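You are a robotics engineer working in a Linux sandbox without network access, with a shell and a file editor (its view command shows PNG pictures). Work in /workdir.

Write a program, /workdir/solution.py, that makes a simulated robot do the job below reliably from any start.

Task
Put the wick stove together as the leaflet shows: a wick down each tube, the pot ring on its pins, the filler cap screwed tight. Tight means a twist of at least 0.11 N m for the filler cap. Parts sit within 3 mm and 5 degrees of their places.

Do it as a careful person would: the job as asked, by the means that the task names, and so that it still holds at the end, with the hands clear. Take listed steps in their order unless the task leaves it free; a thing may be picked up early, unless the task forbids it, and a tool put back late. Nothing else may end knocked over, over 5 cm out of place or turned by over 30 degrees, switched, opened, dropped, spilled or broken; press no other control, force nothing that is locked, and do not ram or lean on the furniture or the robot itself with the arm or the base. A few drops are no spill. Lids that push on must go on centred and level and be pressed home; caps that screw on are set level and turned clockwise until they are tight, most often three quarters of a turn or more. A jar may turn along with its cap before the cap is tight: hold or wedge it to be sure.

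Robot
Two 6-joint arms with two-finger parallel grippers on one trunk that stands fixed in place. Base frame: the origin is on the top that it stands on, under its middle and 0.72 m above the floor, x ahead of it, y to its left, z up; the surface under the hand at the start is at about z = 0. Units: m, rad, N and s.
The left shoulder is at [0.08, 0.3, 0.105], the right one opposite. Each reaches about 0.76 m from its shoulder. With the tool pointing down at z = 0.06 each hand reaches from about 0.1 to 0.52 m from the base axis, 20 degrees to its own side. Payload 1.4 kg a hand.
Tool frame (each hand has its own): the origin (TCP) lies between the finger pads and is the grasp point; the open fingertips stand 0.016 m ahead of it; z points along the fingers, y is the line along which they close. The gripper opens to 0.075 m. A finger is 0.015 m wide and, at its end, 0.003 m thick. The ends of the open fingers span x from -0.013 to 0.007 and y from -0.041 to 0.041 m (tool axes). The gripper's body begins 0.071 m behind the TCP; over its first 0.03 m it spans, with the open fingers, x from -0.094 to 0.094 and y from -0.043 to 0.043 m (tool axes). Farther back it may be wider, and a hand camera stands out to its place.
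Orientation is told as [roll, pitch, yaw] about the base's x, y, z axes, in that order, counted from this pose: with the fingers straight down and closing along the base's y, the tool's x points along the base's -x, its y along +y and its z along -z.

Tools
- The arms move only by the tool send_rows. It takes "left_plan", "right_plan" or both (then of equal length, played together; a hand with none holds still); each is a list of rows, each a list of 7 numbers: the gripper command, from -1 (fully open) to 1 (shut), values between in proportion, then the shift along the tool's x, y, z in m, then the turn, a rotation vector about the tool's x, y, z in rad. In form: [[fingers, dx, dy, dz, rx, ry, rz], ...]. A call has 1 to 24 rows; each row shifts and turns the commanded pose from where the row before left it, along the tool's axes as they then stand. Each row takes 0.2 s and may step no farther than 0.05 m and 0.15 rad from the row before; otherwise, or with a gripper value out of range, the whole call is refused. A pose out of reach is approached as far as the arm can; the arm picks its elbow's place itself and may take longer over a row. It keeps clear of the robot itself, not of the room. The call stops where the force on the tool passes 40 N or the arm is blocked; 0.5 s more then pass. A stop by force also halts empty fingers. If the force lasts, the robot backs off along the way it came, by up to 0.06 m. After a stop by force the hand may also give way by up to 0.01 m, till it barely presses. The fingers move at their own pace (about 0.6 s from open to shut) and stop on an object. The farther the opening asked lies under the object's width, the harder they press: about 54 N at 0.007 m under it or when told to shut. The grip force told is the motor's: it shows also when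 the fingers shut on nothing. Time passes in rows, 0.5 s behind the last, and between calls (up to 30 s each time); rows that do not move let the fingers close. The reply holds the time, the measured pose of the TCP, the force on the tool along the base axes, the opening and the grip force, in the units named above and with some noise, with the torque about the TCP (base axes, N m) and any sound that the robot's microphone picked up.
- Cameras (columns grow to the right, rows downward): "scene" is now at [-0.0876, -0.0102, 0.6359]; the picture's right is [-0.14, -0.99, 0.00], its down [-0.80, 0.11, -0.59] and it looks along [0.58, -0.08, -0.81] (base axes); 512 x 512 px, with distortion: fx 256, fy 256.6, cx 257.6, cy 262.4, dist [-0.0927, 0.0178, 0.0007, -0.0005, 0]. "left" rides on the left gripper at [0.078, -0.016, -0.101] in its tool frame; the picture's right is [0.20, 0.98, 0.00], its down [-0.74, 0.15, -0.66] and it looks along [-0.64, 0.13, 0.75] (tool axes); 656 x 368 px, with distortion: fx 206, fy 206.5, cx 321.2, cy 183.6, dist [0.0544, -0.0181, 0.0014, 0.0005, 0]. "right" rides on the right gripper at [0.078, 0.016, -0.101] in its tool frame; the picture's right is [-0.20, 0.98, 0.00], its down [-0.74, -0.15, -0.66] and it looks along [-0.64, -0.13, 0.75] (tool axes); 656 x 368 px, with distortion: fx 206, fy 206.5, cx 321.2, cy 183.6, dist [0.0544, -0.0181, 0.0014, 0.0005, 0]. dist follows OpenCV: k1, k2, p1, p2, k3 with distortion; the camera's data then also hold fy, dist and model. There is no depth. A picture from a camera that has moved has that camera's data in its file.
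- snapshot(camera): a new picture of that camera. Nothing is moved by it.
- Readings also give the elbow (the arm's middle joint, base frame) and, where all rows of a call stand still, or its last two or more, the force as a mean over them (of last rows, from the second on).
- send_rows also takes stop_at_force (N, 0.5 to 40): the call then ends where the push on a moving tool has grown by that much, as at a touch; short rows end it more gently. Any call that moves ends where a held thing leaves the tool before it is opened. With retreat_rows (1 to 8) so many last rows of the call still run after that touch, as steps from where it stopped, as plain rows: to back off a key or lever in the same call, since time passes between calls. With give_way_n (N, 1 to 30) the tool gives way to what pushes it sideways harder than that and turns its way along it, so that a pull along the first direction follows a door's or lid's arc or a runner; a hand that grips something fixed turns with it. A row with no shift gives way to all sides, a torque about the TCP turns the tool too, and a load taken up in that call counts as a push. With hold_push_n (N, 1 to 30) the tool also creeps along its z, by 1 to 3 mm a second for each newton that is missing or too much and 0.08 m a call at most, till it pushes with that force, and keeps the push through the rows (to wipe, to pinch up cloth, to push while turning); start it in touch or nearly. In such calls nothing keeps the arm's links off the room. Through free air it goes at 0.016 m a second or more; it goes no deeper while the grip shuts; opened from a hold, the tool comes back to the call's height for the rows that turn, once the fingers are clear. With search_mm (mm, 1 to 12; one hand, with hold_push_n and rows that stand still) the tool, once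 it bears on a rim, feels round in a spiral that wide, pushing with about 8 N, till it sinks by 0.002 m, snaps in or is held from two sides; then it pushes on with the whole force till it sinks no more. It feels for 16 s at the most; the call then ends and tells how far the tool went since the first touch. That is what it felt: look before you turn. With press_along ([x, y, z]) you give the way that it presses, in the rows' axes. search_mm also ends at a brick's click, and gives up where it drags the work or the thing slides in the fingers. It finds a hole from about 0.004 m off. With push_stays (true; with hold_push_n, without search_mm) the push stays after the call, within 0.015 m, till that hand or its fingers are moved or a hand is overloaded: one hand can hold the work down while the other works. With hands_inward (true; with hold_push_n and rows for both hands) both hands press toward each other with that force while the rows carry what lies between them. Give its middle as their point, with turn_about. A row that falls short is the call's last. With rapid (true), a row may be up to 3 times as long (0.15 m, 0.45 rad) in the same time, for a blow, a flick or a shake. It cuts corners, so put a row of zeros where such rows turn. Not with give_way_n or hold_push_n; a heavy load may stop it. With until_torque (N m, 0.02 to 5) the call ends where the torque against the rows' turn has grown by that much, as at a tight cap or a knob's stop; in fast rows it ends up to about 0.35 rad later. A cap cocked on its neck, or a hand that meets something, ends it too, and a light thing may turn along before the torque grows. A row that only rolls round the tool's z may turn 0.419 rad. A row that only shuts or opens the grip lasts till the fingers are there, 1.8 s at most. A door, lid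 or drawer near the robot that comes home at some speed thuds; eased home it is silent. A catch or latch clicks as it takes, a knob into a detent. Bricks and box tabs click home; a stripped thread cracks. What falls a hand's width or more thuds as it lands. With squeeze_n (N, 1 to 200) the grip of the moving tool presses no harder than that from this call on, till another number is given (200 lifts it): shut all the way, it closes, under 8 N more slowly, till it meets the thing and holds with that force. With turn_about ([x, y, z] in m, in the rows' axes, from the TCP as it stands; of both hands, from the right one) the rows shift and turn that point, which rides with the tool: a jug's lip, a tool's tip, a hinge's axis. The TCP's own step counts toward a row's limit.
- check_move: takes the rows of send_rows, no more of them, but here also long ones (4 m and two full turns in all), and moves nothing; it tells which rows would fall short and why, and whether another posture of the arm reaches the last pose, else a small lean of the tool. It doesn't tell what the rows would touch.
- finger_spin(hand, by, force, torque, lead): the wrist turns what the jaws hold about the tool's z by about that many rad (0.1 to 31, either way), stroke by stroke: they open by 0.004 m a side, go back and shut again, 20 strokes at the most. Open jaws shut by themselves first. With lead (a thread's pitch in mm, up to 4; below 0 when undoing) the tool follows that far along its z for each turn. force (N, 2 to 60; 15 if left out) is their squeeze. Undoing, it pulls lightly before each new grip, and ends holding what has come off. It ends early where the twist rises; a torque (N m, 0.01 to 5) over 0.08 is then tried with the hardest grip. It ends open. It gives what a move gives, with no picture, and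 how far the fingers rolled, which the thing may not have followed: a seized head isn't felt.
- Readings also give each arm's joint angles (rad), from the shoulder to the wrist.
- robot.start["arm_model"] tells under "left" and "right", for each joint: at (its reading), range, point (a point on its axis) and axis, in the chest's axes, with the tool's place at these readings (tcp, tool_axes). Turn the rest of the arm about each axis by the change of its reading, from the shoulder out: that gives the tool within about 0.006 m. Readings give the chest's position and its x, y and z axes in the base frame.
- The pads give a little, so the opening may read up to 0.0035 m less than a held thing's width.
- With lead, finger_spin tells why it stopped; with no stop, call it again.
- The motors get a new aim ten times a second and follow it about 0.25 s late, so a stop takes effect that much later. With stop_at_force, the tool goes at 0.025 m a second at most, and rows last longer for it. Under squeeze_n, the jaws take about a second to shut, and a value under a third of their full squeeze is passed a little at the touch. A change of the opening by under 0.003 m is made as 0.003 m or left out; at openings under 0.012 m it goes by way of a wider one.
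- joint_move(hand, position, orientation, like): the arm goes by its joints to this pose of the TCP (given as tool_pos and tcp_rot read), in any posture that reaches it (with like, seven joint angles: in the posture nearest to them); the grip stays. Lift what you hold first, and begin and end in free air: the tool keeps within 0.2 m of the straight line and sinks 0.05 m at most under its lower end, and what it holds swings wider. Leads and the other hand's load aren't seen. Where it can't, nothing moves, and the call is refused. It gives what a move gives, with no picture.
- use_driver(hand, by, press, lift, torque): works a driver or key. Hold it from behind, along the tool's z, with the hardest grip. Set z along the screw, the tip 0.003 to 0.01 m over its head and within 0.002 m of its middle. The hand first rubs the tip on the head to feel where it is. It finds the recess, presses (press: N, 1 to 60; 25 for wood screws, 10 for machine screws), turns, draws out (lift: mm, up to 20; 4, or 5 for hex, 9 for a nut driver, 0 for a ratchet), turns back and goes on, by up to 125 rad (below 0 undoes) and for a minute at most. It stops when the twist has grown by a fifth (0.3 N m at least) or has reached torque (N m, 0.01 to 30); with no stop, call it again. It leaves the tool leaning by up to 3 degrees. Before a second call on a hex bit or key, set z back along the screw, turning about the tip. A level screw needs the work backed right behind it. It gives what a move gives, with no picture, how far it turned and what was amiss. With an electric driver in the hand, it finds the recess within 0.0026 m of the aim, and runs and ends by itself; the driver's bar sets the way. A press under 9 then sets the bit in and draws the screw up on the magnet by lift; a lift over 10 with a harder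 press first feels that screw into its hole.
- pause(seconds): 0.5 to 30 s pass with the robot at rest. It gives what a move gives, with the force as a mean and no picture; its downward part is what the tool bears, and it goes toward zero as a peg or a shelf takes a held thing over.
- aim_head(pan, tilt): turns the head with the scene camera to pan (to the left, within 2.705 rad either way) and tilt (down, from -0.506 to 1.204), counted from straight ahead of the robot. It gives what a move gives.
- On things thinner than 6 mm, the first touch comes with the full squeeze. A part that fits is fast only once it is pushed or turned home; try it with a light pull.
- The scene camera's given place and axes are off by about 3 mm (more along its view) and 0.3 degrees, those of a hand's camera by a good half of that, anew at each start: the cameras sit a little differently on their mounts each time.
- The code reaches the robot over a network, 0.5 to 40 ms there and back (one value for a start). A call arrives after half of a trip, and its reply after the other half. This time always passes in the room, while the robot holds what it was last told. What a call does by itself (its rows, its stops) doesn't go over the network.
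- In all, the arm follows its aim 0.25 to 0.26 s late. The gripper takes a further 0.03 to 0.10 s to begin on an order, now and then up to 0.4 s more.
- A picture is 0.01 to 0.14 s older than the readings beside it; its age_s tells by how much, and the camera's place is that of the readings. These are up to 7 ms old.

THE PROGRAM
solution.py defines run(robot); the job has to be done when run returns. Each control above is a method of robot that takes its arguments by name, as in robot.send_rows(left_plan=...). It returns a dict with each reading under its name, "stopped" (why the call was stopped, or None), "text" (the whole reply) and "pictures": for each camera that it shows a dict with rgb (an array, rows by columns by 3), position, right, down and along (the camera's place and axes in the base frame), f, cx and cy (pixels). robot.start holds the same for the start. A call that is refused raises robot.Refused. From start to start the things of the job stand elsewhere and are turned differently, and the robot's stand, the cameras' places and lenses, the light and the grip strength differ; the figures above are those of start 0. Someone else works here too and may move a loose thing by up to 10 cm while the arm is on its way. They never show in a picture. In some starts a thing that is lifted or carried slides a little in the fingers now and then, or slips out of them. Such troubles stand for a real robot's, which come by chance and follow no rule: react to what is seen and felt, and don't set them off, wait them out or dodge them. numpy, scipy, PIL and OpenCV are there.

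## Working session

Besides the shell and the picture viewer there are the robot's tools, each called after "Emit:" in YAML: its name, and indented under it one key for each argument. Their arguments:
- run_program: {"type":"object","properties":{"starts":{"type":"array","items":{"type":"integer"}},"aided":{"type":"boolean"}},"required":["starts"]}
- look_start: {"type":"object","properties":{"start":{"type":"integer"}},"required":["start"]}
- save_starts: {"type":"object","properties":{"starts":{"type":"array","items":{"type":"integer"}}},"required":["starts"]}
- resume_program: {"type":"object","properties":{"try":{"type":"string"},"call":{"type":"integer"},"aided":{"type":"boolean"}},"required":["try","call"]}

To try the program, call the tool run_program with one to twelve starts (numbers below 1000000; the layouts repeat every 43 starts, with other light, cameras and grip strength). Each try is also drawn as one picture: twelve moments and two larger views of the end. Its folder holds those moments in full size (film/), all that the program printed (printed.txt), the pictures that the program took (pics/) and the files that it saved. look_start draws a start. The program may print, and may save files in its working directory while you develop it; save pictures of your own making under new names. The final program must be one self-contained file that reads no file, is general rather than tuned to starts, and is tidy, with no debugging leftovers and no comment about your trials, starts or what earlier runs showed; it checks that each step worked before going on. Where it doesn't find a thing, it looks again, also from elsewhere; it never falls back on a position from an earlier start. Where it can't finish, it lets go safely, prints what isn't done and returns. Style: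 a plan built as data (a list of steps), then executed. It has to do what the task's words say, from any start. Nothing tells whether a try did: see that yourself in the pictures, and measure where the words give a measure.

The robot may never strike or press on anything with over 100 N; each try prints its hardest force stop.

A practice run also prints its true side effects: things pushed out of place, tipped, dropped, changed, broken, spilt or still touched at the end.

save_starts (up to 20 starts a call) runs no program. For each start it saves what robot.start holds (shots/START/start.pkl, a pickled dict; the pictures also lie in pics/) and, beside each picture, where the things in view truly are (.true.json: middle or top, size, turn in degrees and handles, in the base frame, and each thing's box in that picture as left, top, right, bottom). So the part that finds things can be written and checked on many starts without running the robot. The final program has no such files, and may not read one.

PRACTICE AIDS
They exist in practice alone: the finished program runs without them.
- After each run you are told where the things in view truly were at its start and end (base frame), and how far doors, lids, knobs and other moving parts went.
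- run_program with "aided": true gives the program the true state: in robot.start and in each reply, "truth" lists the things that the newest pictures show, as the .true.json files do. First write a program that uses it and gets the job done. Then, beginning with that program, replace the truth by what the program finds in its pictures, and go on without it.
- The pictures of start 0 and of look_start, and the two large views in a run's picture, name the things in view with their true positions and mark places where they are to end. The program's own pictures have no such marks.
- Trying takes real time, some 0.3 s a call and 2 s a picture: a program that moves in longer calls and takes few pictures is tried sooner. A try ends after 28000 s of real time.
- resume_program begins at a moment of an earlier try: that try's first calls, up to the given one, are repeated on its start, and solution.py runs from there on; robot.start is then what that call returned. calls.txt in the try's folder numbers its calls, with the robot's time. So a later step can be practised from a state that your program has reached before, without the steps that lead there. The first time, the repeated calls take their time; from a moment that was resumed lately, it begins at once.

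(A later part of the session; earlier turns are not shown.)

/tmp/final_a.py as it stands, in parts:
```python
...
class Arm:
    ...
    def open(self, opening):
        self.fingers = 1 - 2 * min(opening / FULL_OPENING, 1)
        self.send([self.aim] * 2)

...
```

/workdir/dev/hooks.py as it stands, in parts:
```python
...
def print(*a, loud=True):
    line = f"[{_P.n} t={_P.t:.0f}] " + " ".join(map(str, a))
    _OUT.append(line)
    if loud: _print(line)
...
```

Emit:
run_program:
  starts: [300,301,302,303,304,305,306,307,308,309]

```text
start 300: the program ran to its end; ended at 1014 s after 603 calls; force stops 0; side effects: none; picture: runs/035_start300/film.png
truly, at the start (base frame, m): waxed wick middle [0.25, 0.145, 0.044], turned -90.0 degrees; waxed wick middle [0.29, 0.145, 0.044], turned -90.0 degrees; waxed wick middle [0.33, 0.145, 0.044], turned -90.0 degrees; waxed wick middle [0.25, 0.105, 0.044], turned -90.0 degrees; waxed wick middle [0.29, 0.105, 0.044], turned -90.0 degrees; waxed wick middle [0.33, 0.105, 0.044], turned -90.0 degrees; inner sleeve middle [0.266, 0.23, 0.053], turned -91.0 degrees; outer sleeve middle [0.122, 0.14, 0.051], turned -55.0 degrees; wind shield middle [0.437, 0.282, 0.043], turned -126.0 degrees; flame spreader middle [0.202, -0.384, 0.028], turned -33.0 degrees; pot ring middle [0.37, -0.386, 0.039], turned -90.0 degrees; filler cap middle [0.215, -0.503, 0.024], turned -2.0 degrees; wick stove leaflet middle [0.578, -0.34, 0.133], turned -90.0 degrees; wick board middle [0.31, -0.08, 0.022], turned -90.0 degrees; stove tank middle [0.265, -0.091, 0.111], turned -90.0 degrees
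truly, at the end (base frame, m): inner sleeve middle [0.265, -0.071, 0.143], turned -149.0 degrees; outer sleeve middle [0.266, -0.071, 0.145], turned 16.0 degrees; wind shield middle [0.266, -0.071, 0.133], turned 161.0 degrees; flame spreader middle [0.264, -0.071, 0.186], turned -9.0 degrees; pot ring middle [0.257, -0.075, 0.207], turned 30.0 degrees; filler cap middle [0.266, -0.198, 0.082], turned 126.0 degrees; wick stove leaflet middle [0.578, -0.34, 0.133], turned -90.0 degrees; stove tank middle [0.265, -0.091, 0.111], turned -90.0 degrees; wick board middle [0.31, -0.08, 0.022], turned -90.0 degrees
setback: the right arm stopped: stopped in row 5 (right hand): the held thing left the tool; the commanded pose is now the measured one
twist on the cap: 0.56 N m
the stove is put together

start 301: the program ran to its end; ended at 969 s after 546 calls; force stops 0; side effects: none; picture: runs/035_start301/film.png
truly, at the start (base frame, m): waxed wick middle [0.34, 0.145, 0.044], turned -90.0 degrees; waxed wick middle [0.38, 0.145, 0.044], turned -90.0 degrees; waxed wick middle [0.34, 0.105, 0.044], turned -90.0 degrees; waxed wick middle [0.38, 0.105, 0.044], turned -90.0 degrees; inner sleeve middle [0.595, 0.071, 0.029], turned -94.0 degrees; outer sleeve middle [0.231, 0.229, 0.055], turned -112.0 degrees; wind shield middle [0.485, 0.269, 0.043], turned 60.0 degrees; flame spreader middle [0.224, -0.451, 0.028], turned -84.0 degrees; pot ring middle [0.42, -0.386, 0.039], turned -90.0 degrees; filler cap middle [0.295, -0.421, 0.024], turned -40.0 degrees; wick stove leaflet middle [0.628, -0.34, 0.133], turned -90.0 degrees; stove tank middle [0.315, -0.091, 0.111], turned -90.0 degrees; wick board middle [0.36, -0.08, 0.022], turned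 -90.0 degrees
truly, at the end (base frame, m): inner sleeve middle [0.314, -0.07, 0.143], turned 4.0 degrees; outer sleeve middle [0.315, -0.071, 0.145], turned -153.0 degrees; wind shield middle [0.314, -0.071, 0.133], turned 20.0 degrees; flame spreader middle [0.314, -0.071, 0.186], turned 24.0 degrees; pot ring middle [0.306, -0.075, 0.207], turned 30.0 degrees; filler cap middle [0.313, -0.199, 0.082], turned 63.0 degrees; stove tank middle [0.314, -0.091, 0.111], turned -91.0 degrees; wick stove leaflet middle [0.628, -0.34, 0.133], turned -90.0 degrees; wick board middle [0.36, -0.08, 0.022], turned -90.0 degrees
setback: the outer sleeve isn't where it was
twist on the cap: 0.56 N m
the stove is put together

start 302: the program ran to its end; ended at 1021 s after 558 calls; force stops 0; side effects: none; picture: runs/035_start302/film.png
truly, at the start (base frame, m): waxed wick middle [0.3, 0.295, 0.044], turned -90.0 degrees; waxed wick middle [0.34, 0.295, 0.044], turned -90.0 degrees; waxed wick middle [0.38, 0.295, 0.044], turned -90.0 degrees; waxed wick middle [0.3, 0.255, 0.044], turned -90.0 degrees; waxed wick middle [0.34, 0.255, 0.044], turned -90.0 degrees; waxed wick middle [0.38, 0.255, 0.044], turned -90.0 degrees; inner sleeve middle [0.585, 0.153, 0.029], turned -94.0 degrees; outer sleeve middle [0.177, 0.359, 0.052], turned -111.0 degrees; wind shield middle [0.402, 0.41, 0.043], turned 41.0 degrees; flame spreader middle [0.215, -0.236, 0.028], turned -131.0 degrees; pot ring middle [0.42, -0.236, 0.039], turned -90.0 degrees; filler cap middle [0.145, -0.144, 0.009], turned -111.0 degrees; wick board middle [0.36, 0.07, 0.022], turned -90.0 degrees; stove tank middle [0.315, 0.059, 0.111], turned -90.0 degrees; wick stove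 leaflet middle [0.628, -0.19, 0.133], turned -90.0 degrees
truly, at the end (base frame, m): inner sleeve middle [0.315, 0.079, 0.143], turned 50.0 degrees; outer sleeve middle [0.315, 0.079, 0.145], turned 127.0 degrees; wind shield middle [0.315, 0.078, 0.133], turned -31.0 degrees; flame spreader middle [0.315, 0.078, 0.186], turned -98.0 degrees; pot ring middle [0.315, 0.088, 0.207], turned -91.0 degrees; filler cap middle [0.312, -0.049, 0.082], turned -7.0 degrees; stove tank middle [0.314, 0.058, 0.111], turned -91.0 degrees; wick board middle [0.36, 0.07, 0.022], turned -90.0 degrees; wick stove leaflet middle [0.628, -0.19, 0.133], turned -90.0 degrees
twist on the cap: 0.90 N m
the stove is put together

start 303: the program ran to its end; ended at 890 s after 526 calls; force stops 0; side effects: none; picture: runs/035_start303/film.png
truly, at the start (base frame, m): waxed wick middle [0.34, 0.195, 0.044], turned -90.0 degrees; waxed wick middle [0.38, 0.195, 0.044], turned -90.0 degrees; waxed wick middle [0.34, 0.155, 0.044], turned -90.0 degrees; waxed wick middle [0.38, 0.155, 0.044], turned -90.0 degrees; inner sleeve middle [0.457, 0.155, 0.053], turned 178.0 degrees; outer sleeve middle [0.235, 0.316, 0.055], turned -141.0 degrees; wind shield middle [0.48, 0.353, 0.043], turned 100.0 degrees; flame spreader middle [0.254, -0.342, 0.028], turned -101.0 degrees; pot ring middle [0.42, -0.336, 0.039], turned -90.0 degrees; wick stove leaflet middle [0.628, -0.29, 0.133], turned -90.0 degrees; stove tank middle [0.315, -0.041, 0.111], turned -90.0 degrees; wick board middle [0.36, -0.03, 0.022], turned -90.0 degrees
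truly, at the end (base frame, m): inner sleeve middle [0.314, -0.021, 0.143], turned 153.0 degrees; outer sleeve middle [0.315, -0.021, 0.145], turned -155.0 degrees; wind shield middle [0.316, -0.02, 0.133], turned 16.0 degrees; flame spreader middle [0.314, -0.021, 0.186], turned -6.0 degrees; pot ring middle [0.306, -0.025, 0.207], turned 29.0 degrees; filler cap middle [0.313, -0.149, 0.082], turned 89.0 degrees; wick stove leaflet middle [0.628, -0.29, 0.133], turned -90.0 degrees; stove tank middle [0.314, -0.041, 0.111], turned -91.0 degrees; wick board middle [0.36, -0.03, 0.022], turned -90.0 degrees
twist on the cap: 0.50 N m
the stove is put together

start 304: the program ran to its end; ended at 1032 s after 583 calls; force stops 0; side effects: none; picture: runs/035_start304/film.png
truly, at the start (base frame, m): waxed wick middle [0.3, 0.195, 0.044], turned -90.0 degrees; waxed wick middle [0.34, 0.195, 0.044], turned -90.0 degrees; waxed wick middle [0.38, 0.195, 0.044], turned -90.0 degrees; waxed wick middle [0.3, 0.155, 0.044], turned -90.0 degrees; waxed wick middle [0.34, 0.155, 0.044], turned -90.0 degrees; waxed wick middle [0.38, 0.155, 0.044], turned -90.0 degrees; inner sleeve middle [0.522, 0.166, 0.053], turned -168.0 degrees; outer sleeve middle [0.203, 0.351, 0.055], turned 36.0 degrees; wind shield middle [0.452, 0.345, 0.043], turned -105.0 degrees; flame spreader middle [0.204, -0.363, 0.028], turned 59.0 degrees; pot ring middle [0.42, -0.336, 0.039], turned -90.0 degrees; filler cap middle [0.295, -0.246, 0.024], turned -96.0 degrees; wick stove leaflet middle [0.628, -0.29, 0.133], turned -90.0 degrees; stove tank middle [0.315, -0.041, 0.111], turned -90.0 degrees; wick board middle [0.36, -0.03, 0.022], turned -90.0 degrees
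truly, at the end (base frame, m): inner sleeve middle [0.315, -0.021, 0.143], turned 156.0 degrees; outer sleeve middle [0.315, -0.02, 0.145], turned 10.0 degrees; wind shield middle [0.316, -0.021, 0.133], turned 169.0 degrees; flame spreader middle [0.315, -0.021, 0.186], turned 167.0 degrees; pot ring middle [0.308, -0.025, 0.207], turned 30.0 degrees; filler cap middle [0.315, -0.148, 0.082], turned -42.0 degrees; wick stove leaflet middle [0.628, -0.29, 0.133], turned -90.0 degrees; stove tank middle [0.315, -0.041, 0.111], turned -90.0 degrees; wick board middle [0.36, -0.03, 0.022], turned -90.0 degrees
twist on the cap: 0.44 N m
the stove is put together

start 305: the program ran to its end; ended at 890 s after 514 calls; force stops 0; side effects: none; picture: runs/035_start305/film.png
truly, at the start (base frame, m): waxed wick middle [0.3, 0.295, 0.044], turned -90.0 degrees; waxed wick middle [0.34, 0.295, 0.044], turned -90.0 degrees; waxed wick middle [0.38, 0.295, 0.044], turned -90.0 degrees; waxed wick middle [0.3, 0.255, 0.044], turned -90.0 degrees; waxed wick middle [0.34, 0.255, 0.044], turned -90.0 degrees; waxed wick middle [0.38, 0.255, 0.044], turned -90.0 degrees; inner sleeve middle [0.496, 0.229, 0.053], turned 21.0 degrees; outer sleeve middle [0.274, 0.387, 0.055], turned -179.0 degrees; wind shield middle [0.542, 0.406, 0.04], turned -2.0 degrees; flame spreader middle [0.199, -0.176, 0.028], turned -128.0 degrees; pot ring middle [0.42, -0.236, 0.039], turned -90.0 degrees; filler cap middle [0.295, -0.297, 0.024], turned -68.0 degrees; wick board middle [0.36, 0.07, 0.022], turned -90.0 degrees; stove tank middle [0.315, 0.059, 0.111], turned -90.0 degrees; wick stove leaflet middle [0.628, -0.19, 0.133], turned -90.0 degrees
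truly, at the end (base frame, m): inner sleeve middle [0.314, 0.079, 0.143], turned -2.0 degrees; outer sleeve middle [0.315, 0.079, 0.145], turned 139.0 degrees; wind shield middle [0.314, 0.08, 0.133], turned -89.0 degrees; flame spreader middle [0.314, 0.08, 0.186], turned -92.0 degrees; pot ring middle [0.314, 0.088, 0.207], turned -91.0 degrees; filler cap middle [0.313, -0.049, 0.082], turned 72.0 degrees; stove tank middle [0.314, 0.059, 0.111], turned -91.0 degrees; wick board middle [0.36, 0.07, 0.022], turned -90.0 degrees; wick stove leaflet middle [0.628, -0.19, 0.133], turned -90.0 degrees
twist on the cap: 0.82 N m
the stove is put together

start 306: the program ran to its end; ended at 1082 s after 667 calls; force stops 0; side effects: none; picture: runs/035_start306/film.png
truly, at the start (base frame, m): waxed wick middle [0.34, 0.195, 0.044], turned -90.0 degrees; waxed wick middle [0.38, 0.195, 0.044], turned -90.0 degrees; waxed wick middle [0.34, 0.155, 0.044], turned -90.0 degrees; waxed wick middle [0.38, 0.155, 0.044], turned -90.0 degrees; inner sleeve middle [0.513, 0.058, 0.053], turned -40.0 degrees; outer sleeve middle [0.203, 0.187, 0.055], turned 54.0 degrees; wind shield middle [0.489, 0.289, 0.043], turned 57.0 degrees; flame spreader middle [0.237, -0.277, 0.028], turned -143.0 degrees; pot ring middle [0.42, -0.336, 0.039], turned -90.0 degrees; filler cap middle [0.277, -0.438, 0.024], turned 162.0 degrees; wick stove leaflet middle [0.633, -0.273, 0.133], turned -90.0 degrees; stove tank middle [0.315, -0.041, 0.111], turned -90.0 degrees; wick board middle [0.36, -0.03, 0.022], turned -90.0 degrees
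truly, at the end (base frame, m): inner sleeve middle [0.315, -0.021, 0.143], turned -77.0 degrees; outer sleeve middle [0.316, -0.021, 0.145], turned 91.0 degrees; wind shield middle [0.316, -0.02, 0.133], turned -16.0 degrees; flame spreader middle [0.314, -0.021, 0.186], turned -60.0 degrees; pot ring middle [0.307, -0.025, 0.207], turned 30.0 degrees; filler cap middle [0.315, -0.148, 0.082], turned 0.0 degrees; wick stove leaflet middle [0.633, -0.273, 0.133], turned -90.0 degrees; stove tank middle [0.315, -0.041, 0.111], turned -90.0 degrees; wick board middle [0.36, -0.03, 0.022], turned -90.0 degrees
setback: the right arm fell short
setback: the right arm fell short
setback: the filler cap doesn't go into its seat
twist on the cap: 0.36 N m
the stove is put together

start 307: the program ran to its end; ended at 1053 s after 571 calls; force stops 0; side effects: none; picture: runs/035_start307/film.png
truly, at the start (base frame, m): waxed wick middle [0.3, 0.195, 0.044], turned -90.0 degrees; waxed wick middle [0.34, 0.195, 0.044], turned -90.0 degrees; waxed wick middle [0.38, 0.195, 0.044], turned -90.0 degrees; waxed wick middle [0.3, 0.155, 0.044], turned -90.0 degrees; waxed wick middle [0.34, 0.155, 0.044], turned -90.0 degrees; waxed wick middle [0.38, 0.155, 0.044], turned -90.0 degrees; inner sleeve middle [0.581, 0.01, 0.029], turned 87.0 degrees; outer sleeve middle [0.207, 0.189, 0.055], turned 38.0 degrees; wind shield middle [0.534, 0.351, 0.039], turned 77.0 degrees; pot ring middle [0.42, -0.336, 0.039], turned -90.0 degrees; filler cap middle [0.174, -0.195, 0.015], turned -99.0 degrees; wick stove leaflet middle [0.628, -0.29, 0.133], turned -90.0 degrees; stove tank middle [0.315, -0.041, 0.111], turned -90.0 degrees; wick board middle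 [0.36, -0.03, 0.022], turned -90.0 degrees
truly, at the end (base frame, m): inner sleeve middle [0.314, -0.021, 0.143], turned -21.0 degrees; outer sleeve middle [0.315, -0.021, 0.145], turned 58.0 degrees; wind shield middle [0.316, -0.021, 0.133], turned -1.0 degrees; flame spreader middle [0.314, -0.021, 0.186], turned 4.0 degrees; pot ring middle [0.306, -0.025, 0.207], turned 29.0 degrees; filler cap middle [0.313, -0.149, 0.082], turned -135.0 degrees; wick stove leaflet middle [0.628, -0.29, 0.133], turned -90.0 degrees; stove tank middle [0.314, -0.041, 0.111], turned -91.0 degrees; wick board middle [0.36, -0.03, 0.022], turned -90.0 degrees
setback: the right arm fell short
twist on the cap: 0.37 N m
the stove is put together

start 308: the program ran to its end; ended at 981 s after 555 calls; force stops 0; side effects: none; picture: runs/035_start308/film.png
truly, at the start (base frame, m): waxed wick middle [0.3, 0.295, 0.044], turned -90.0 degrees; waxed wick middle [0.34, 0.295, 0.044], turned -90.0 degrees; waxed wick middle [0.38, 0.295, 0.044], turned -90.0 degrees; waxed wick middle [0.3, 0.255, 0.044], turned -90.0 degrees; waxed wick middle [0.34, 0.255, 0.044], turned -90.0 degrees; waxed wick middle [0.38, 0.255, 0.044], turned -90.0 degrees; inner sleeve middle [0.481, 0.074, 0.053], turned -57.0 degrees; outer sleeve middle [0.25, 0.452, 0.055], turned -99.0 degrees; wind shield middle [0.489, 0.453, 0.043], turned 144.0 degrees; flame spreader middle [0.201, -0.212, 0.028], turned -154.0 degrees; pot ring middle [0.42, -0.236, 0.039], turned -90.0 degrees; filler cap middle [0.222, -0.347, 0.024], turned -65.0 degrees; wick board middle [0.36, 0.07, 0.022], turned -90.0 degrees; stove tank middle [0.315, 0.059, 0.111], turned -90.0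 degrees; wick stove leaflet middle [0.628, -0.19, 0.133], turned -90.0 degrees
truly, at the end (base frame, m): inner sleeve middle [0.316, 0.08, 0.143], turned -45.0 degrees; outer sleeve middle [0.316, 0.079, 0.145], turned -157.0 degrees; wind shield middle [0.316, 0.08, 0.133], turned 48.0 degrees; flame spreader middle [0.315, 0.079, 0.186], turned -80.0 degrees; pot ring middle [0.315, 0.089, 0.207], turned -90.0 degrees; filler cap middle [0.316, -0.048, 0.082], turned 125.0 degrees; stove tank middle [0.315, 0.059, 0.111], turned -90.0 degrees; wick board middle [0.36, 0.07, 0.022], turned -90.0 degrees; wick stove leaflet middle [0.628, -0.19, 0.133], turned -90.0 degrees
setback: the left arm stopped: stopped in row 5 (left hand): the held thing left the tool; the commanded pose is now the measured one
twist on the cap: 0.45 N m
the stove is put together

start 309: the program ran to its end; ended at 992 s after 551 calls; force stops 0; side effects: none; picture: runs/035_start309/film.png
truly, at the start (base frame, m): waxed wick middle [0.3, 0.295, 0.044], turned -90.0 degrees; waxed wick middle [0.34, 0.295, 0.044], turned -90.0 degrees; waxed wick middle [0.38, 0.295, 0.044], turned -90.0 degrees; waxed wick middle [0.3, 0.255, 0.044], turned -90.0 degrees; waxed wick middle [0.34, 0.255, 0.044], turned -90.0 degrees; waxed wick middle [0.38, 0.255, 0.044], turned -90.0 degrees; inner sleeve middle [0.488, 0.1, 0.053], turned -99.0 degrees; outer sleeve middle [0.207, 0.445, 0.055], turned 81.0 degrees; wind shield middle [0.536, 0.311, 0.041], turned -69.0 degrees; flame spreader middle [0.197, -0.168, 0.028], turned 63.0 degrees; pot ring middle [0.42, -0.236, 0.039], turned -90.0 degrees; filler cap middle [0.225, -0.346, 0.024], turned 6.0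 degrees; wick board middle [0.36, 0.07, 0.022], turned -90.0 degrees; stove tank middle [0.315, 0.059, 0.111], turned -90.0 degrees; wick stove leaflet middle [0.628, -0.19, 0.133], turned -90.0 degrees
truly, at the end (base frame, m): inner sleeve middle [0.315, 0.08, 0.143], turned -98.0 degrees; outer sleeve middle [0.316, 0.079, 0.145], turned 24.0 degrees; wind shield middle [0.316, 0.08, 0.133], turned -141.0 degrees; flame spreader middle [0.314, 0.081, 0.186], turned 98.0 degrees; pot ring middle [0.315, 0.089, 0.207], turned -90.0 degrees; filler cap middle [0.316, -0.048, 0.082], turned 124.0 degrees; stove tank middle [0.315, 0.059, 0.111], turned -90.0 degrees; wick board middle [0.36, 0.07, 0.022], turned -90.0 degrees; wick stove leaflet middle [0.628, -0.19, 0.133], turned -90.0 degrees
setback: the filler cap isn't where it was
twist on the cap: 0.41 N m
the stove is put together
```

```bash
cd /workdir && md5sum solution.py && ls runs/035_start300 runs/035_start300/film && for k in 300 301 302 303 304 305 306 307 308 309; do echo "== $k: $(ls runs/035_start$k/pics | wc -l) pics"; cat runs/035_start$k/printed.txt | cut -c1-200; done; sed -n 1,12p runs/035_start300/calls.txt | cut -c1-250
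```

```text
92a0159345cc771a5944ed6bd633ec34  solution.py
runs/035_start300:
calls.txt
film
film.png
pics
printed.txt
solution.py

runs/035_start300/film:
00_0s.png
01_24s.png
02_97s.png
03_133s.png
04_191s.png
05_240s.png
06_338s.png
07_426s.png
08_573s.png
09_712s.png
10_930s.png
11_1014s.png
== 300: 424 pics
setback: the right arm stopped: stopped in row 5 (right hand): the held thing left the tool; the commanded pose is now the measured one
twist on the cap: 0.56 N m
the stove is put together
== 301: 418 pics
setback: the outer sleeve isn't where it was
twist on the cap: 0.56 N m
the stove is put together
== 302: 418 pics
twist on the cap: 0.90 N m
the stove is put together
== 303: 396 pics
twist on the cap: 0.50 N m
the stove is put together
== 304: 448 pics
twist on the cap: 0.44 N m
the stove is put together
== 305: 408 pics
twist on the cap: 0.82 N m
the stove is put together
== 306: 502 pics
setback: the right arm fell short
setback: the right arm fell short
setback: the filler cap doesn't go into its seat
twist on the cap: 0.36 N m
the stove is put together
== 307: 426 pics
setback: the right arm fell short
twist on the cap: 0.37 N m
the stove is put together
== 308: 424 pics
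setback: the left arm stopped: stopped in row 5 (left hand): the held thing left the tool; the commanded pose is now the measured one
twist on the cap: 0.45 N m
the stove is put together
== 309: 412 pics
setback: the filler cap isn't where it was
twist on the cap: 0.41 N m
the stove is put together
1 1.6 s send_rows
2 3.1 s send_rows
3 3.1 s snapshot
4 10.9 s send_rows
5 11.0 s snapshot
6 17.0 s send_rows
7 17.8 s send_rows
8 17.8 s snapshot
9 23.9 s send_rows
10 26.2 s send_rows
11 26.2 s snapshot
12 28.5 s send_rows
```

View /workdir/runs/035_start300/film.png

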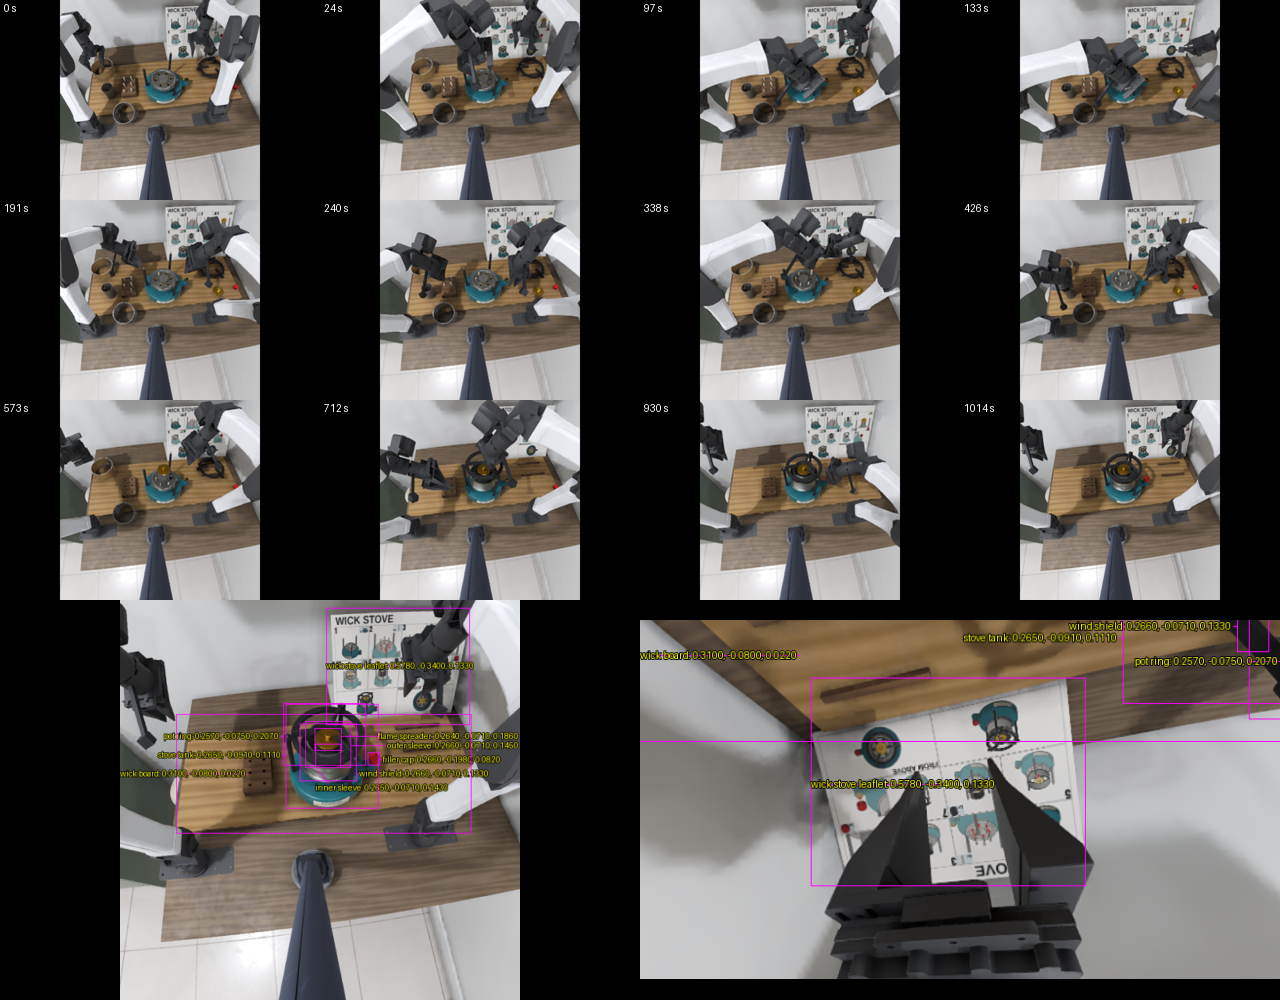

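```bash
cd /workdir && ls runs/035_start300/pics | head -8 && cat runs/035_start300/pics/$(ls runs/035_start300/pics | grep json | sed -n 5p) && echo && grep -v -E "send_rows$|snapshot$" runs/035_start300/calls.txt | head -20; grep -v -E "send_rows$|snapshot$" runs/035_start308/calls.txt | head
```

```text
000_left.json
000_left.png
000_right.json
000_right.png
000_scene.json
000_scene.png
003_scene.json
003_scene.png
{"position": [0.1254, 0.1381, 0.3631], "right": [-0.1054, 0.5881, -0.8019], "down": [0.7508, 0.5758, 0.3236], "along": [0.6521, -0.5678, -0.5023], "f": 206.0, "cx": 321.2, "cy": 183.6, "fy": 206.5, "dist": [0.0544, -0.0181, 0.0014, 0.0005, 0], "model": "radial", "age_s": 0.049}
```

```bash
cd /workdir && cat > dev/wickpics.py <<'E'
import sys,glob,json,numpy as np,cv2,os
run=sys.argv[1]; specs=[s.split(':') for s in sys.argv[2:]]
tiles=[]
for k,x,y,n in specs:
    d=f'/workdir/runs/{run}_start{k}'; c=np.array([float(x),float(y),0.115]); n=int(n)
    t={int(l.split()[0]):float(l.split()[1]) for l in open(d+'/calls.txt') if l.split()[0].isdigit()}
    L=[]
    for j in sorted(glob.glob(d+'/pics/*.json')):
        b=os.path.basename(j)[:-5]
        if 'scene' in b: continue
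        m=json.load(open(j)); p=c-np.array(m['position']); z=p@m['along']
        if z<0.05: continue
        u=m['cx']+m['f']*(p@m['right'])/z; v=m['cy']+m['f']*(p@m['down'])/z
        if not(40<u<616 and 30<v<340) or np.linalg.norm(p)>0.33: continue
        L.append((int(b.split('_')[0]),b,u,v,z,np.linalg.norm(p),m['position'][2]))
    left=[e for e in L if 'left' in e[1] and e[5]<0.22]
    cl=[]
    for e in left:
        if cl and t.get(e[0],0)-t.get(cl[-1][-1][0],0)<14: cl[-1].append(e)
        else: cl.append([e])
    print(k,[(g[0][0],g[-1][0]) for g in cl])
    big=[g for g in cl if len(g)>=4]
    g=big[min(n-1+int(os.environ.get('O',0)),len(big)-1)]
    last=g[-1][0]
    right=[e for e in L if 'right' in e[1] and e[0]>=last-1][:1]
    for e in [g[-1]]+right:
        im=cv2.imread(f'{d}/pics/{e[1]}.png'); r=int(0.06*206/e[4])
        M=np.array([[125/r,0,125-e[2]*125/r],[0,125/r,125-e[3]*125/r]])
        w=cv2.warpAffine(im,M,(250,250),flags=cv2.INTER_CUBIC)
        cv2.putText(w,f'{k} {e[1]} n={n}',(3,14),0,0.45,(0,255,255),1); tiles.append(w)
while len(tiles)%6: tiles.append(np.zeros((250,250,3),np.uint8))
cv2.imwrite('/workdir/view/a.png',np.vstack([np.hstack(tiles[i:i+6]) for i in range(0,len(tiles),6)]))
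E
python3 dev/wickpics.py 035 300:0.265:-0.07:6 301:0.314:-0.07:4 302:0.314:0.079:6 303:0.314:-0.02:4 304:0.315:-0.02:6 305:0.314:0.08:6 306:0.315:-0.02:4 307:0.314:-0.02:6 308:0.315:0.08:6 309:0.315:0.08:6
```

```text
300 [(108, 127), (142, 155), (274, 277), (374, 380)]
301 [(145, 157), (175, 188), (205, 225), (242, 252), (259, 259), (373, 388)]
302 [(59, 76), (84, 84), (100, 114), (131, 147), (164, 176), (189, 202), (220, 231), (320, 328), (354, 372), (398, 409)]
303 [(66, 81), (89, 89), (105, 119), (135, 149), (167, 191), (207, 224), (242, 253), (272, 283), (340, 354), (383, 386)]
304 [(101, 112), (130, 143), (157, 163), (170, 178), (193, 239), (256, 268), (276, 276), (295, 305), (323, 329), (335, 352), (409, 418), (423, 423), (452, 455)]
305 [(76, 91), (106, 121), (137, 150), (166, 179), (194, 211), (228, 239), (260, 276), (300, 306), (334, 349), (378, 385)]
306 [(60, 76), (84, 84), (104, 118), (134, 140), (146, 154), (175, 186), (214, 214), (241, 248), (279, 282), (349, 355)]
307 [(75, 79), (85, 85), (101, 110), (118, 118), (135, 149), (165, 179), (194, 214), (229, 247), (295, 305), (375, 391), (420, 429)]
308 [(66, 83), (99, 112), (127, 145), (161, 178), (194, 214), (231, 245), (266, 272), (278, 283), (345, 358), (385, 398), (403, 403), (430, 430), (433, 433)]
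309 [(62, 65), (72, 104), (123, 136), (153, 167), (182, 201), (216, 230), (250, 257), (263, 269), (293, 305), (328, 349), (375, 387)]
```

View /workdir/view/a.png

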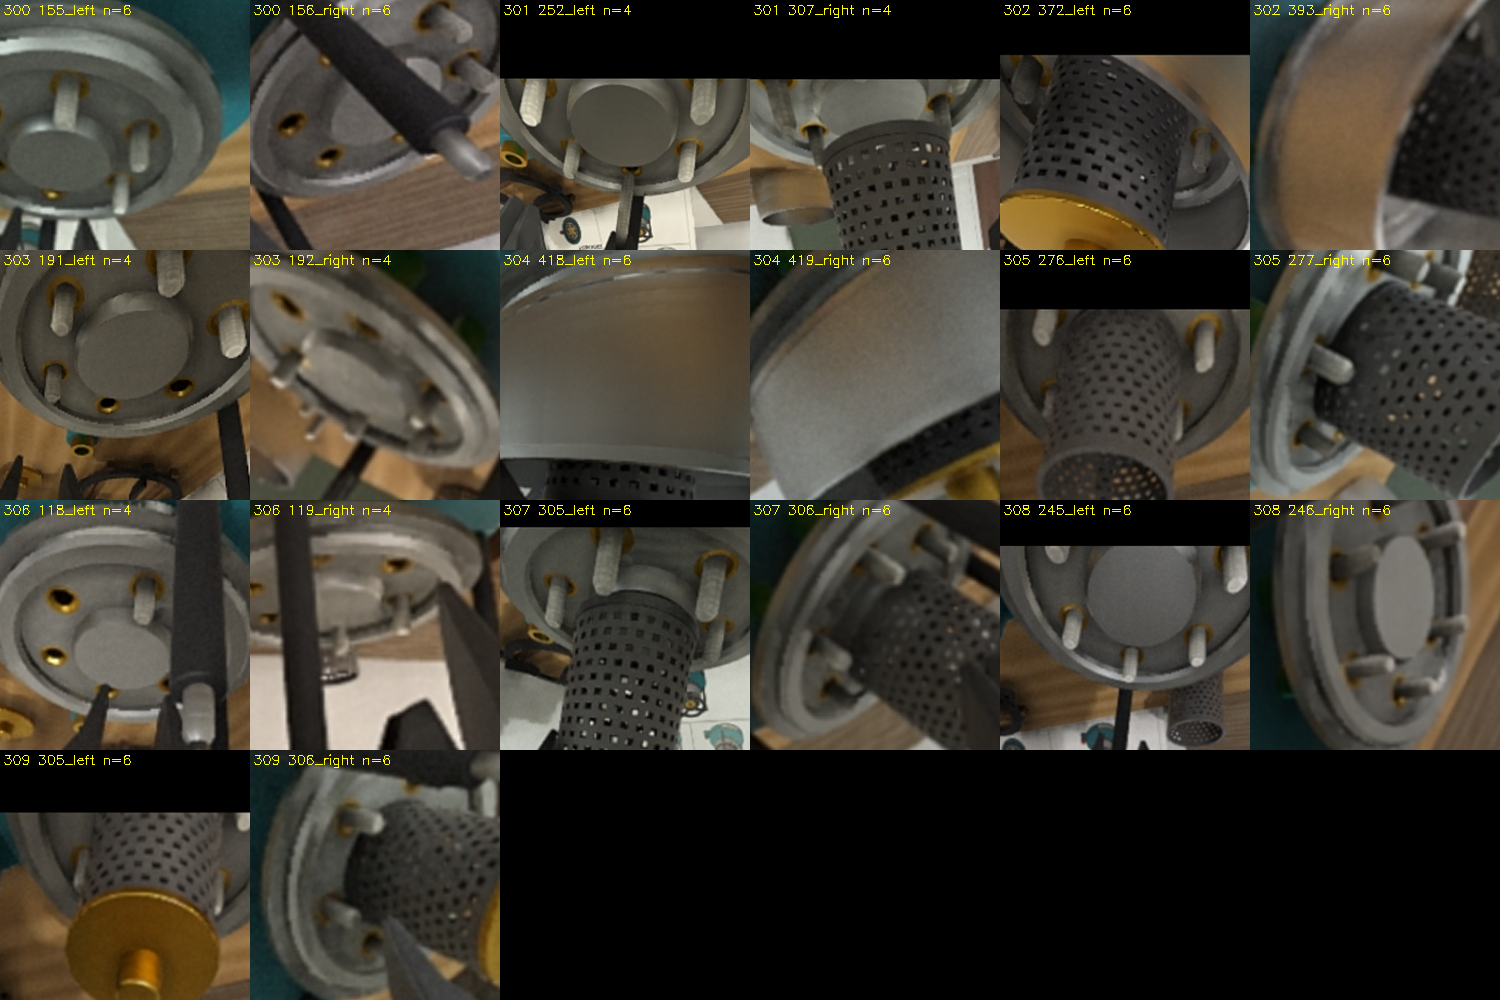

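```bash
cd /workdir && cat > dev/wickpics.py <<'E'
import sys,glob,json,numpy as np,cv2,os
run=sys.argv[1]; specs=[s.split(':') for s in sys.argv[2:]]
tiles=[]; S=int(os.environ.get('S',250)); C=int(os.environ.get('C',6))
for k,x,y,calls in specs:
    d=f'/workdir/runs/{run}_start{k}'; c=np.array([float(x),float(y),0.12])
    L=[]
    for j in sorted(glob.glob(d+'/pics/*.json')):
        b=os.path.basename(j)[:-5]
        if 'scene' in b: continue
        m=json.load(open(j)); p=c-np.array(m['position']); z=p@m['along']
        if z<0.05: continue
        u=m['cx']+m['f']*(p@m['right'])/z; v=m['cy']+m['f']*(p@m['down'])/z
        if not(30<u<626 and 12<v<350) or np.linalg.norm(p)>0.4: continue
        L.append((int(b.split('_')[0]),b,u,v,z))
    for n in calls.split(','):
      for side in os.environ.get('H','left,right').split(','):
        e=min([e for e in L if side in e[1]],key=lambda e:abs(e[0]-int(n)-0.4))
        im=cv2.imread(f'{d}/pics/{e[1]}.png'); r=int(0.062*206/e[4]); h=S/2
        M=np.array([[h/r,0,h-e[2]*h/r],[0,h/r,h-e[3]*h/r]])
        w=cv2.warpAffine(im,M,(S,S),flags=cv2.INTER_CUBIC)
        cv2.putText(w,f'{k} {e[1]}',(3,14),0,0.45,(0,255,255),1); tiles.append(w)
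while len(tiles)%C: tiles.append(np.zeros((S,S,3),np.uint8))
cv2.imwrite('/workdir/view/a.png',np.vstack([np.hstack(tiles[i:i+C]) for i in range(0,len(tiles),C)]))
E
S=210 C=8 python3 dev/wickpics.py 035 300:0.265:-0.07:235,262 301:0.314:-0.07:259,290 302:0.314:0.079:236,270 303:0.314:-0.02:257,272 304:0.315:-0.02:276,295 305:0.314:0.08:243,260 306:0.315:-0.02:252,270 307:0.314:-0.02:251,290 308:0.315:0.08:249,264 309:0.315:0.08:235,250
```

```text
(no output)
```

View /workdir/view/a.png

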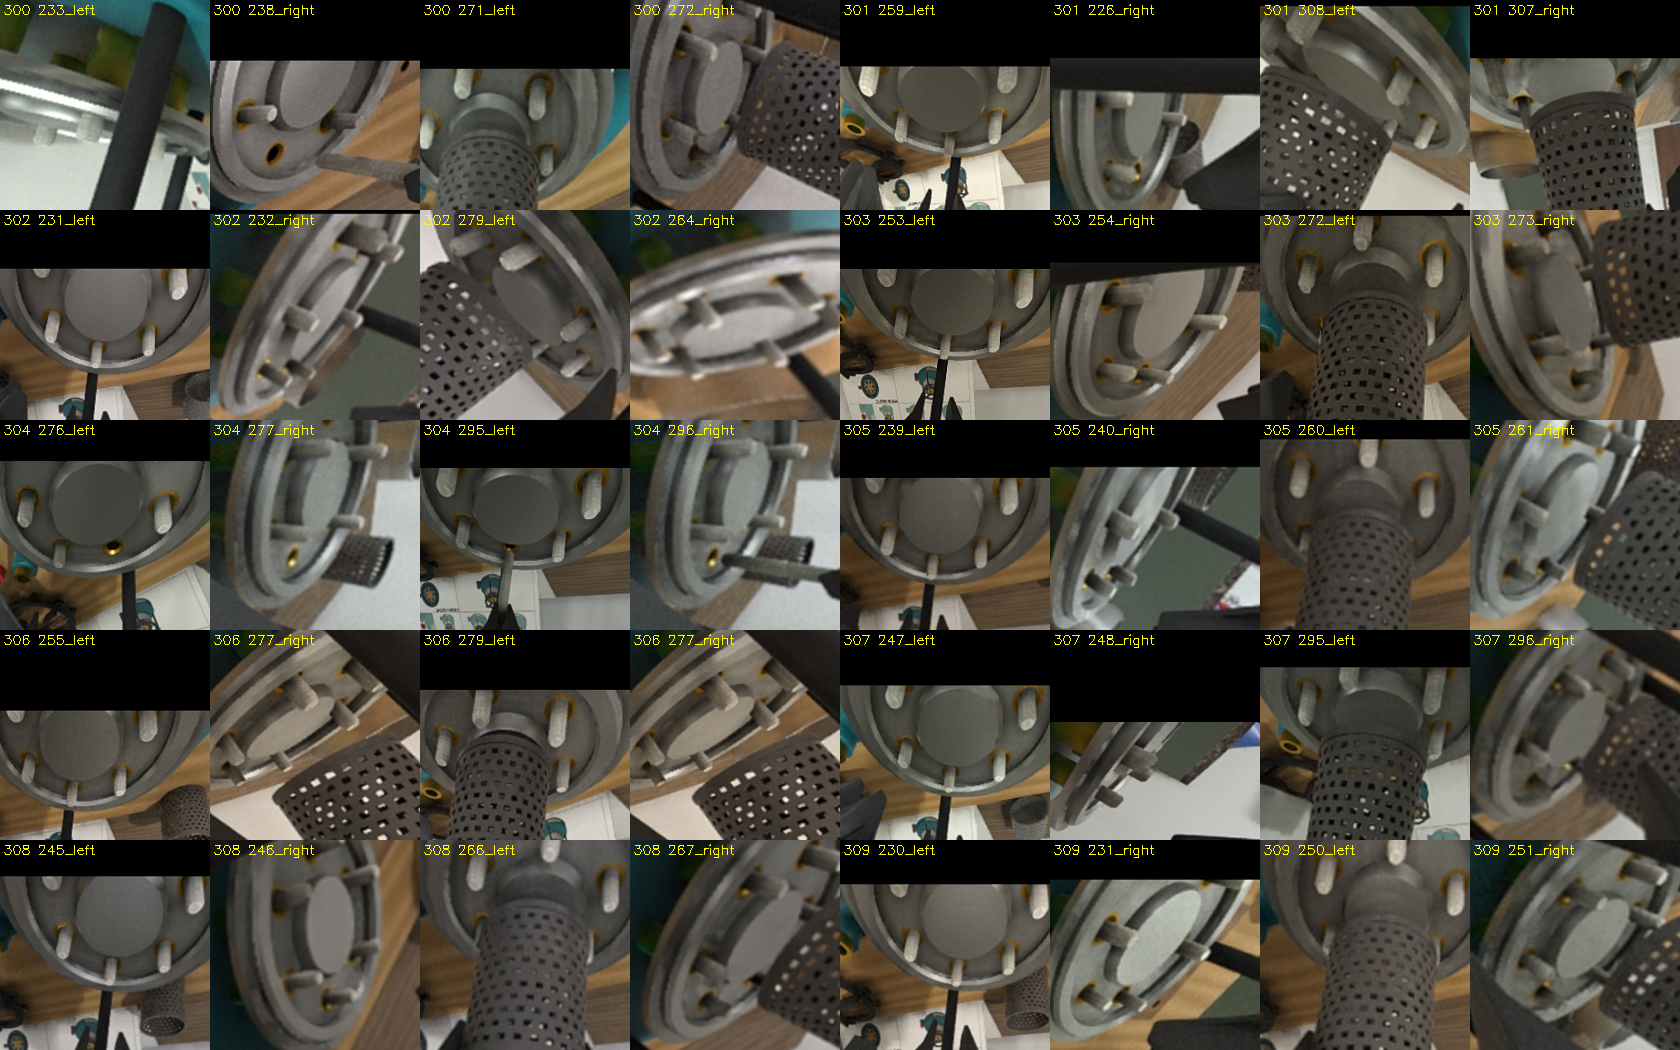

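```bash
cd /workdir && S=260 C=6 python3 dev/wickpics.py 035 300:0.265:-0.07:248,254,276 304:0.315:-0.02:305,312,323 && cp view/a.png view/b.png && python3 - <<'E'
import cv2,glob,numpy as np,os
rows=[]
for k in (300,308):
    d=f'/workdir/runs/035_start{k}'
    t={int(l.split()[0]):float(l.split()[1]) for l in open(d+'/calls.txt') if l.split()[0].isdigit()}
    print(k,[(int(os.path.basename(f)[:3]),int(t.get(int(os.path.basename(f)[:3]),0))) for f in sorted(glob.glob(d+'/pics/*scene.png'))])
E
grep -v -E "s (send_rows|snapshot)$" runs/035_start30[08]/calls.txt | head
```

```text
300 [(0, 0), (3, 3), (33, 125), (302, 547)]
308 [(0, 0), (3, 3), (34, 127), (304, 564)]
```

View /workdir/view/b.png

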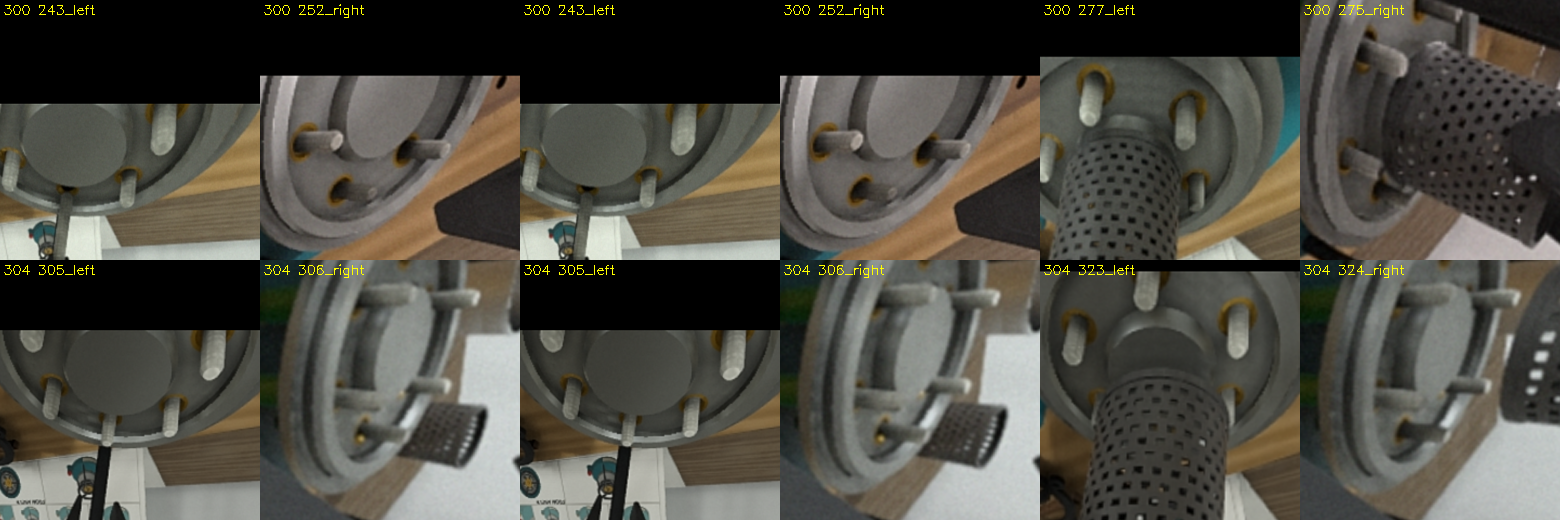

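```bash
cd /workdir && python3 - <<'E'
import cv2,glob,numpy as np,os
def tile(f,k):
    im=cv2.imread(f); h=230; im=cv2.resize(im,(int(im.shape[1]*h/im.shape[0]),h)); o=np.zeros((h,410,3),np.uint8); o[:,:im.shape[1]]=im[:,:410]
    cv2.putText(o,f'{k} {os.path.basename(f)}',(3,14),0,0.5,(0,255,255),1); return o
rows=[]
for k,n,side in ((300,302,'right'),(308,304,'left')):
    d=f'/workdir/runs/035_start{k}'
    F=sorted(glob.glob(d+f'/pics/*{side}.png')); num=lambda f:int(os.path.basename(f)[:3])
    a=[f for f in F if num(f)<n][-3:]; b=[f for f in F if num(f)>n][:4]
    T=[tile(f,k) for f in a+[d+f'/pics/{n}_scene.png']+b]
    rows+= [np.hstack(T[:4]),np.hstack(T[4:8])]
cv2.imwrite('view/a.png',np.vstack(rows))
for k in range(300,310):
    d=f'/workdir/runs/035_start{k}'
    t={int(l.split()[0]):float(l.split()[1]) for l in open(d+'/calls.txt') if l.split()[0].isdigit()}
    print(k,[(int(os.path.basename(f)[:3]),int(t.get(int(os.path.basename(f)[:3]),0))) for f in sorted(glob.glob(d+'/pics/*scene.png'))])
E
```

```text
300 [(0, 0), (3, 3), (33, 125), (302, 547)]
301 [(0, 0), (3, 3), (29, 111), (58, 201)]
302 [(0, 0), (3, 3), (30, 124), (294, 551)]
303 [(0, 0), (3, 3), (30, 110)]
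304 [(0, 0), (3, 3), (35, 131), (55, 203), (76, 263)]
305 [(0, 0), (3, 3), (29, 99), (50, 182)]
306 [(0, 0), (3, 3), (32, 119), (459, 762), (467, 767), (536, 876)]
307 [(0, 0), (3, 3), (29, 116), (49, 211), (480, 889)]
308 [(0, 0), (3, 3), (34, 127), (304, 564)]
309 [(0, 0), (3, 3), (30, 124), (437, 793)]
```

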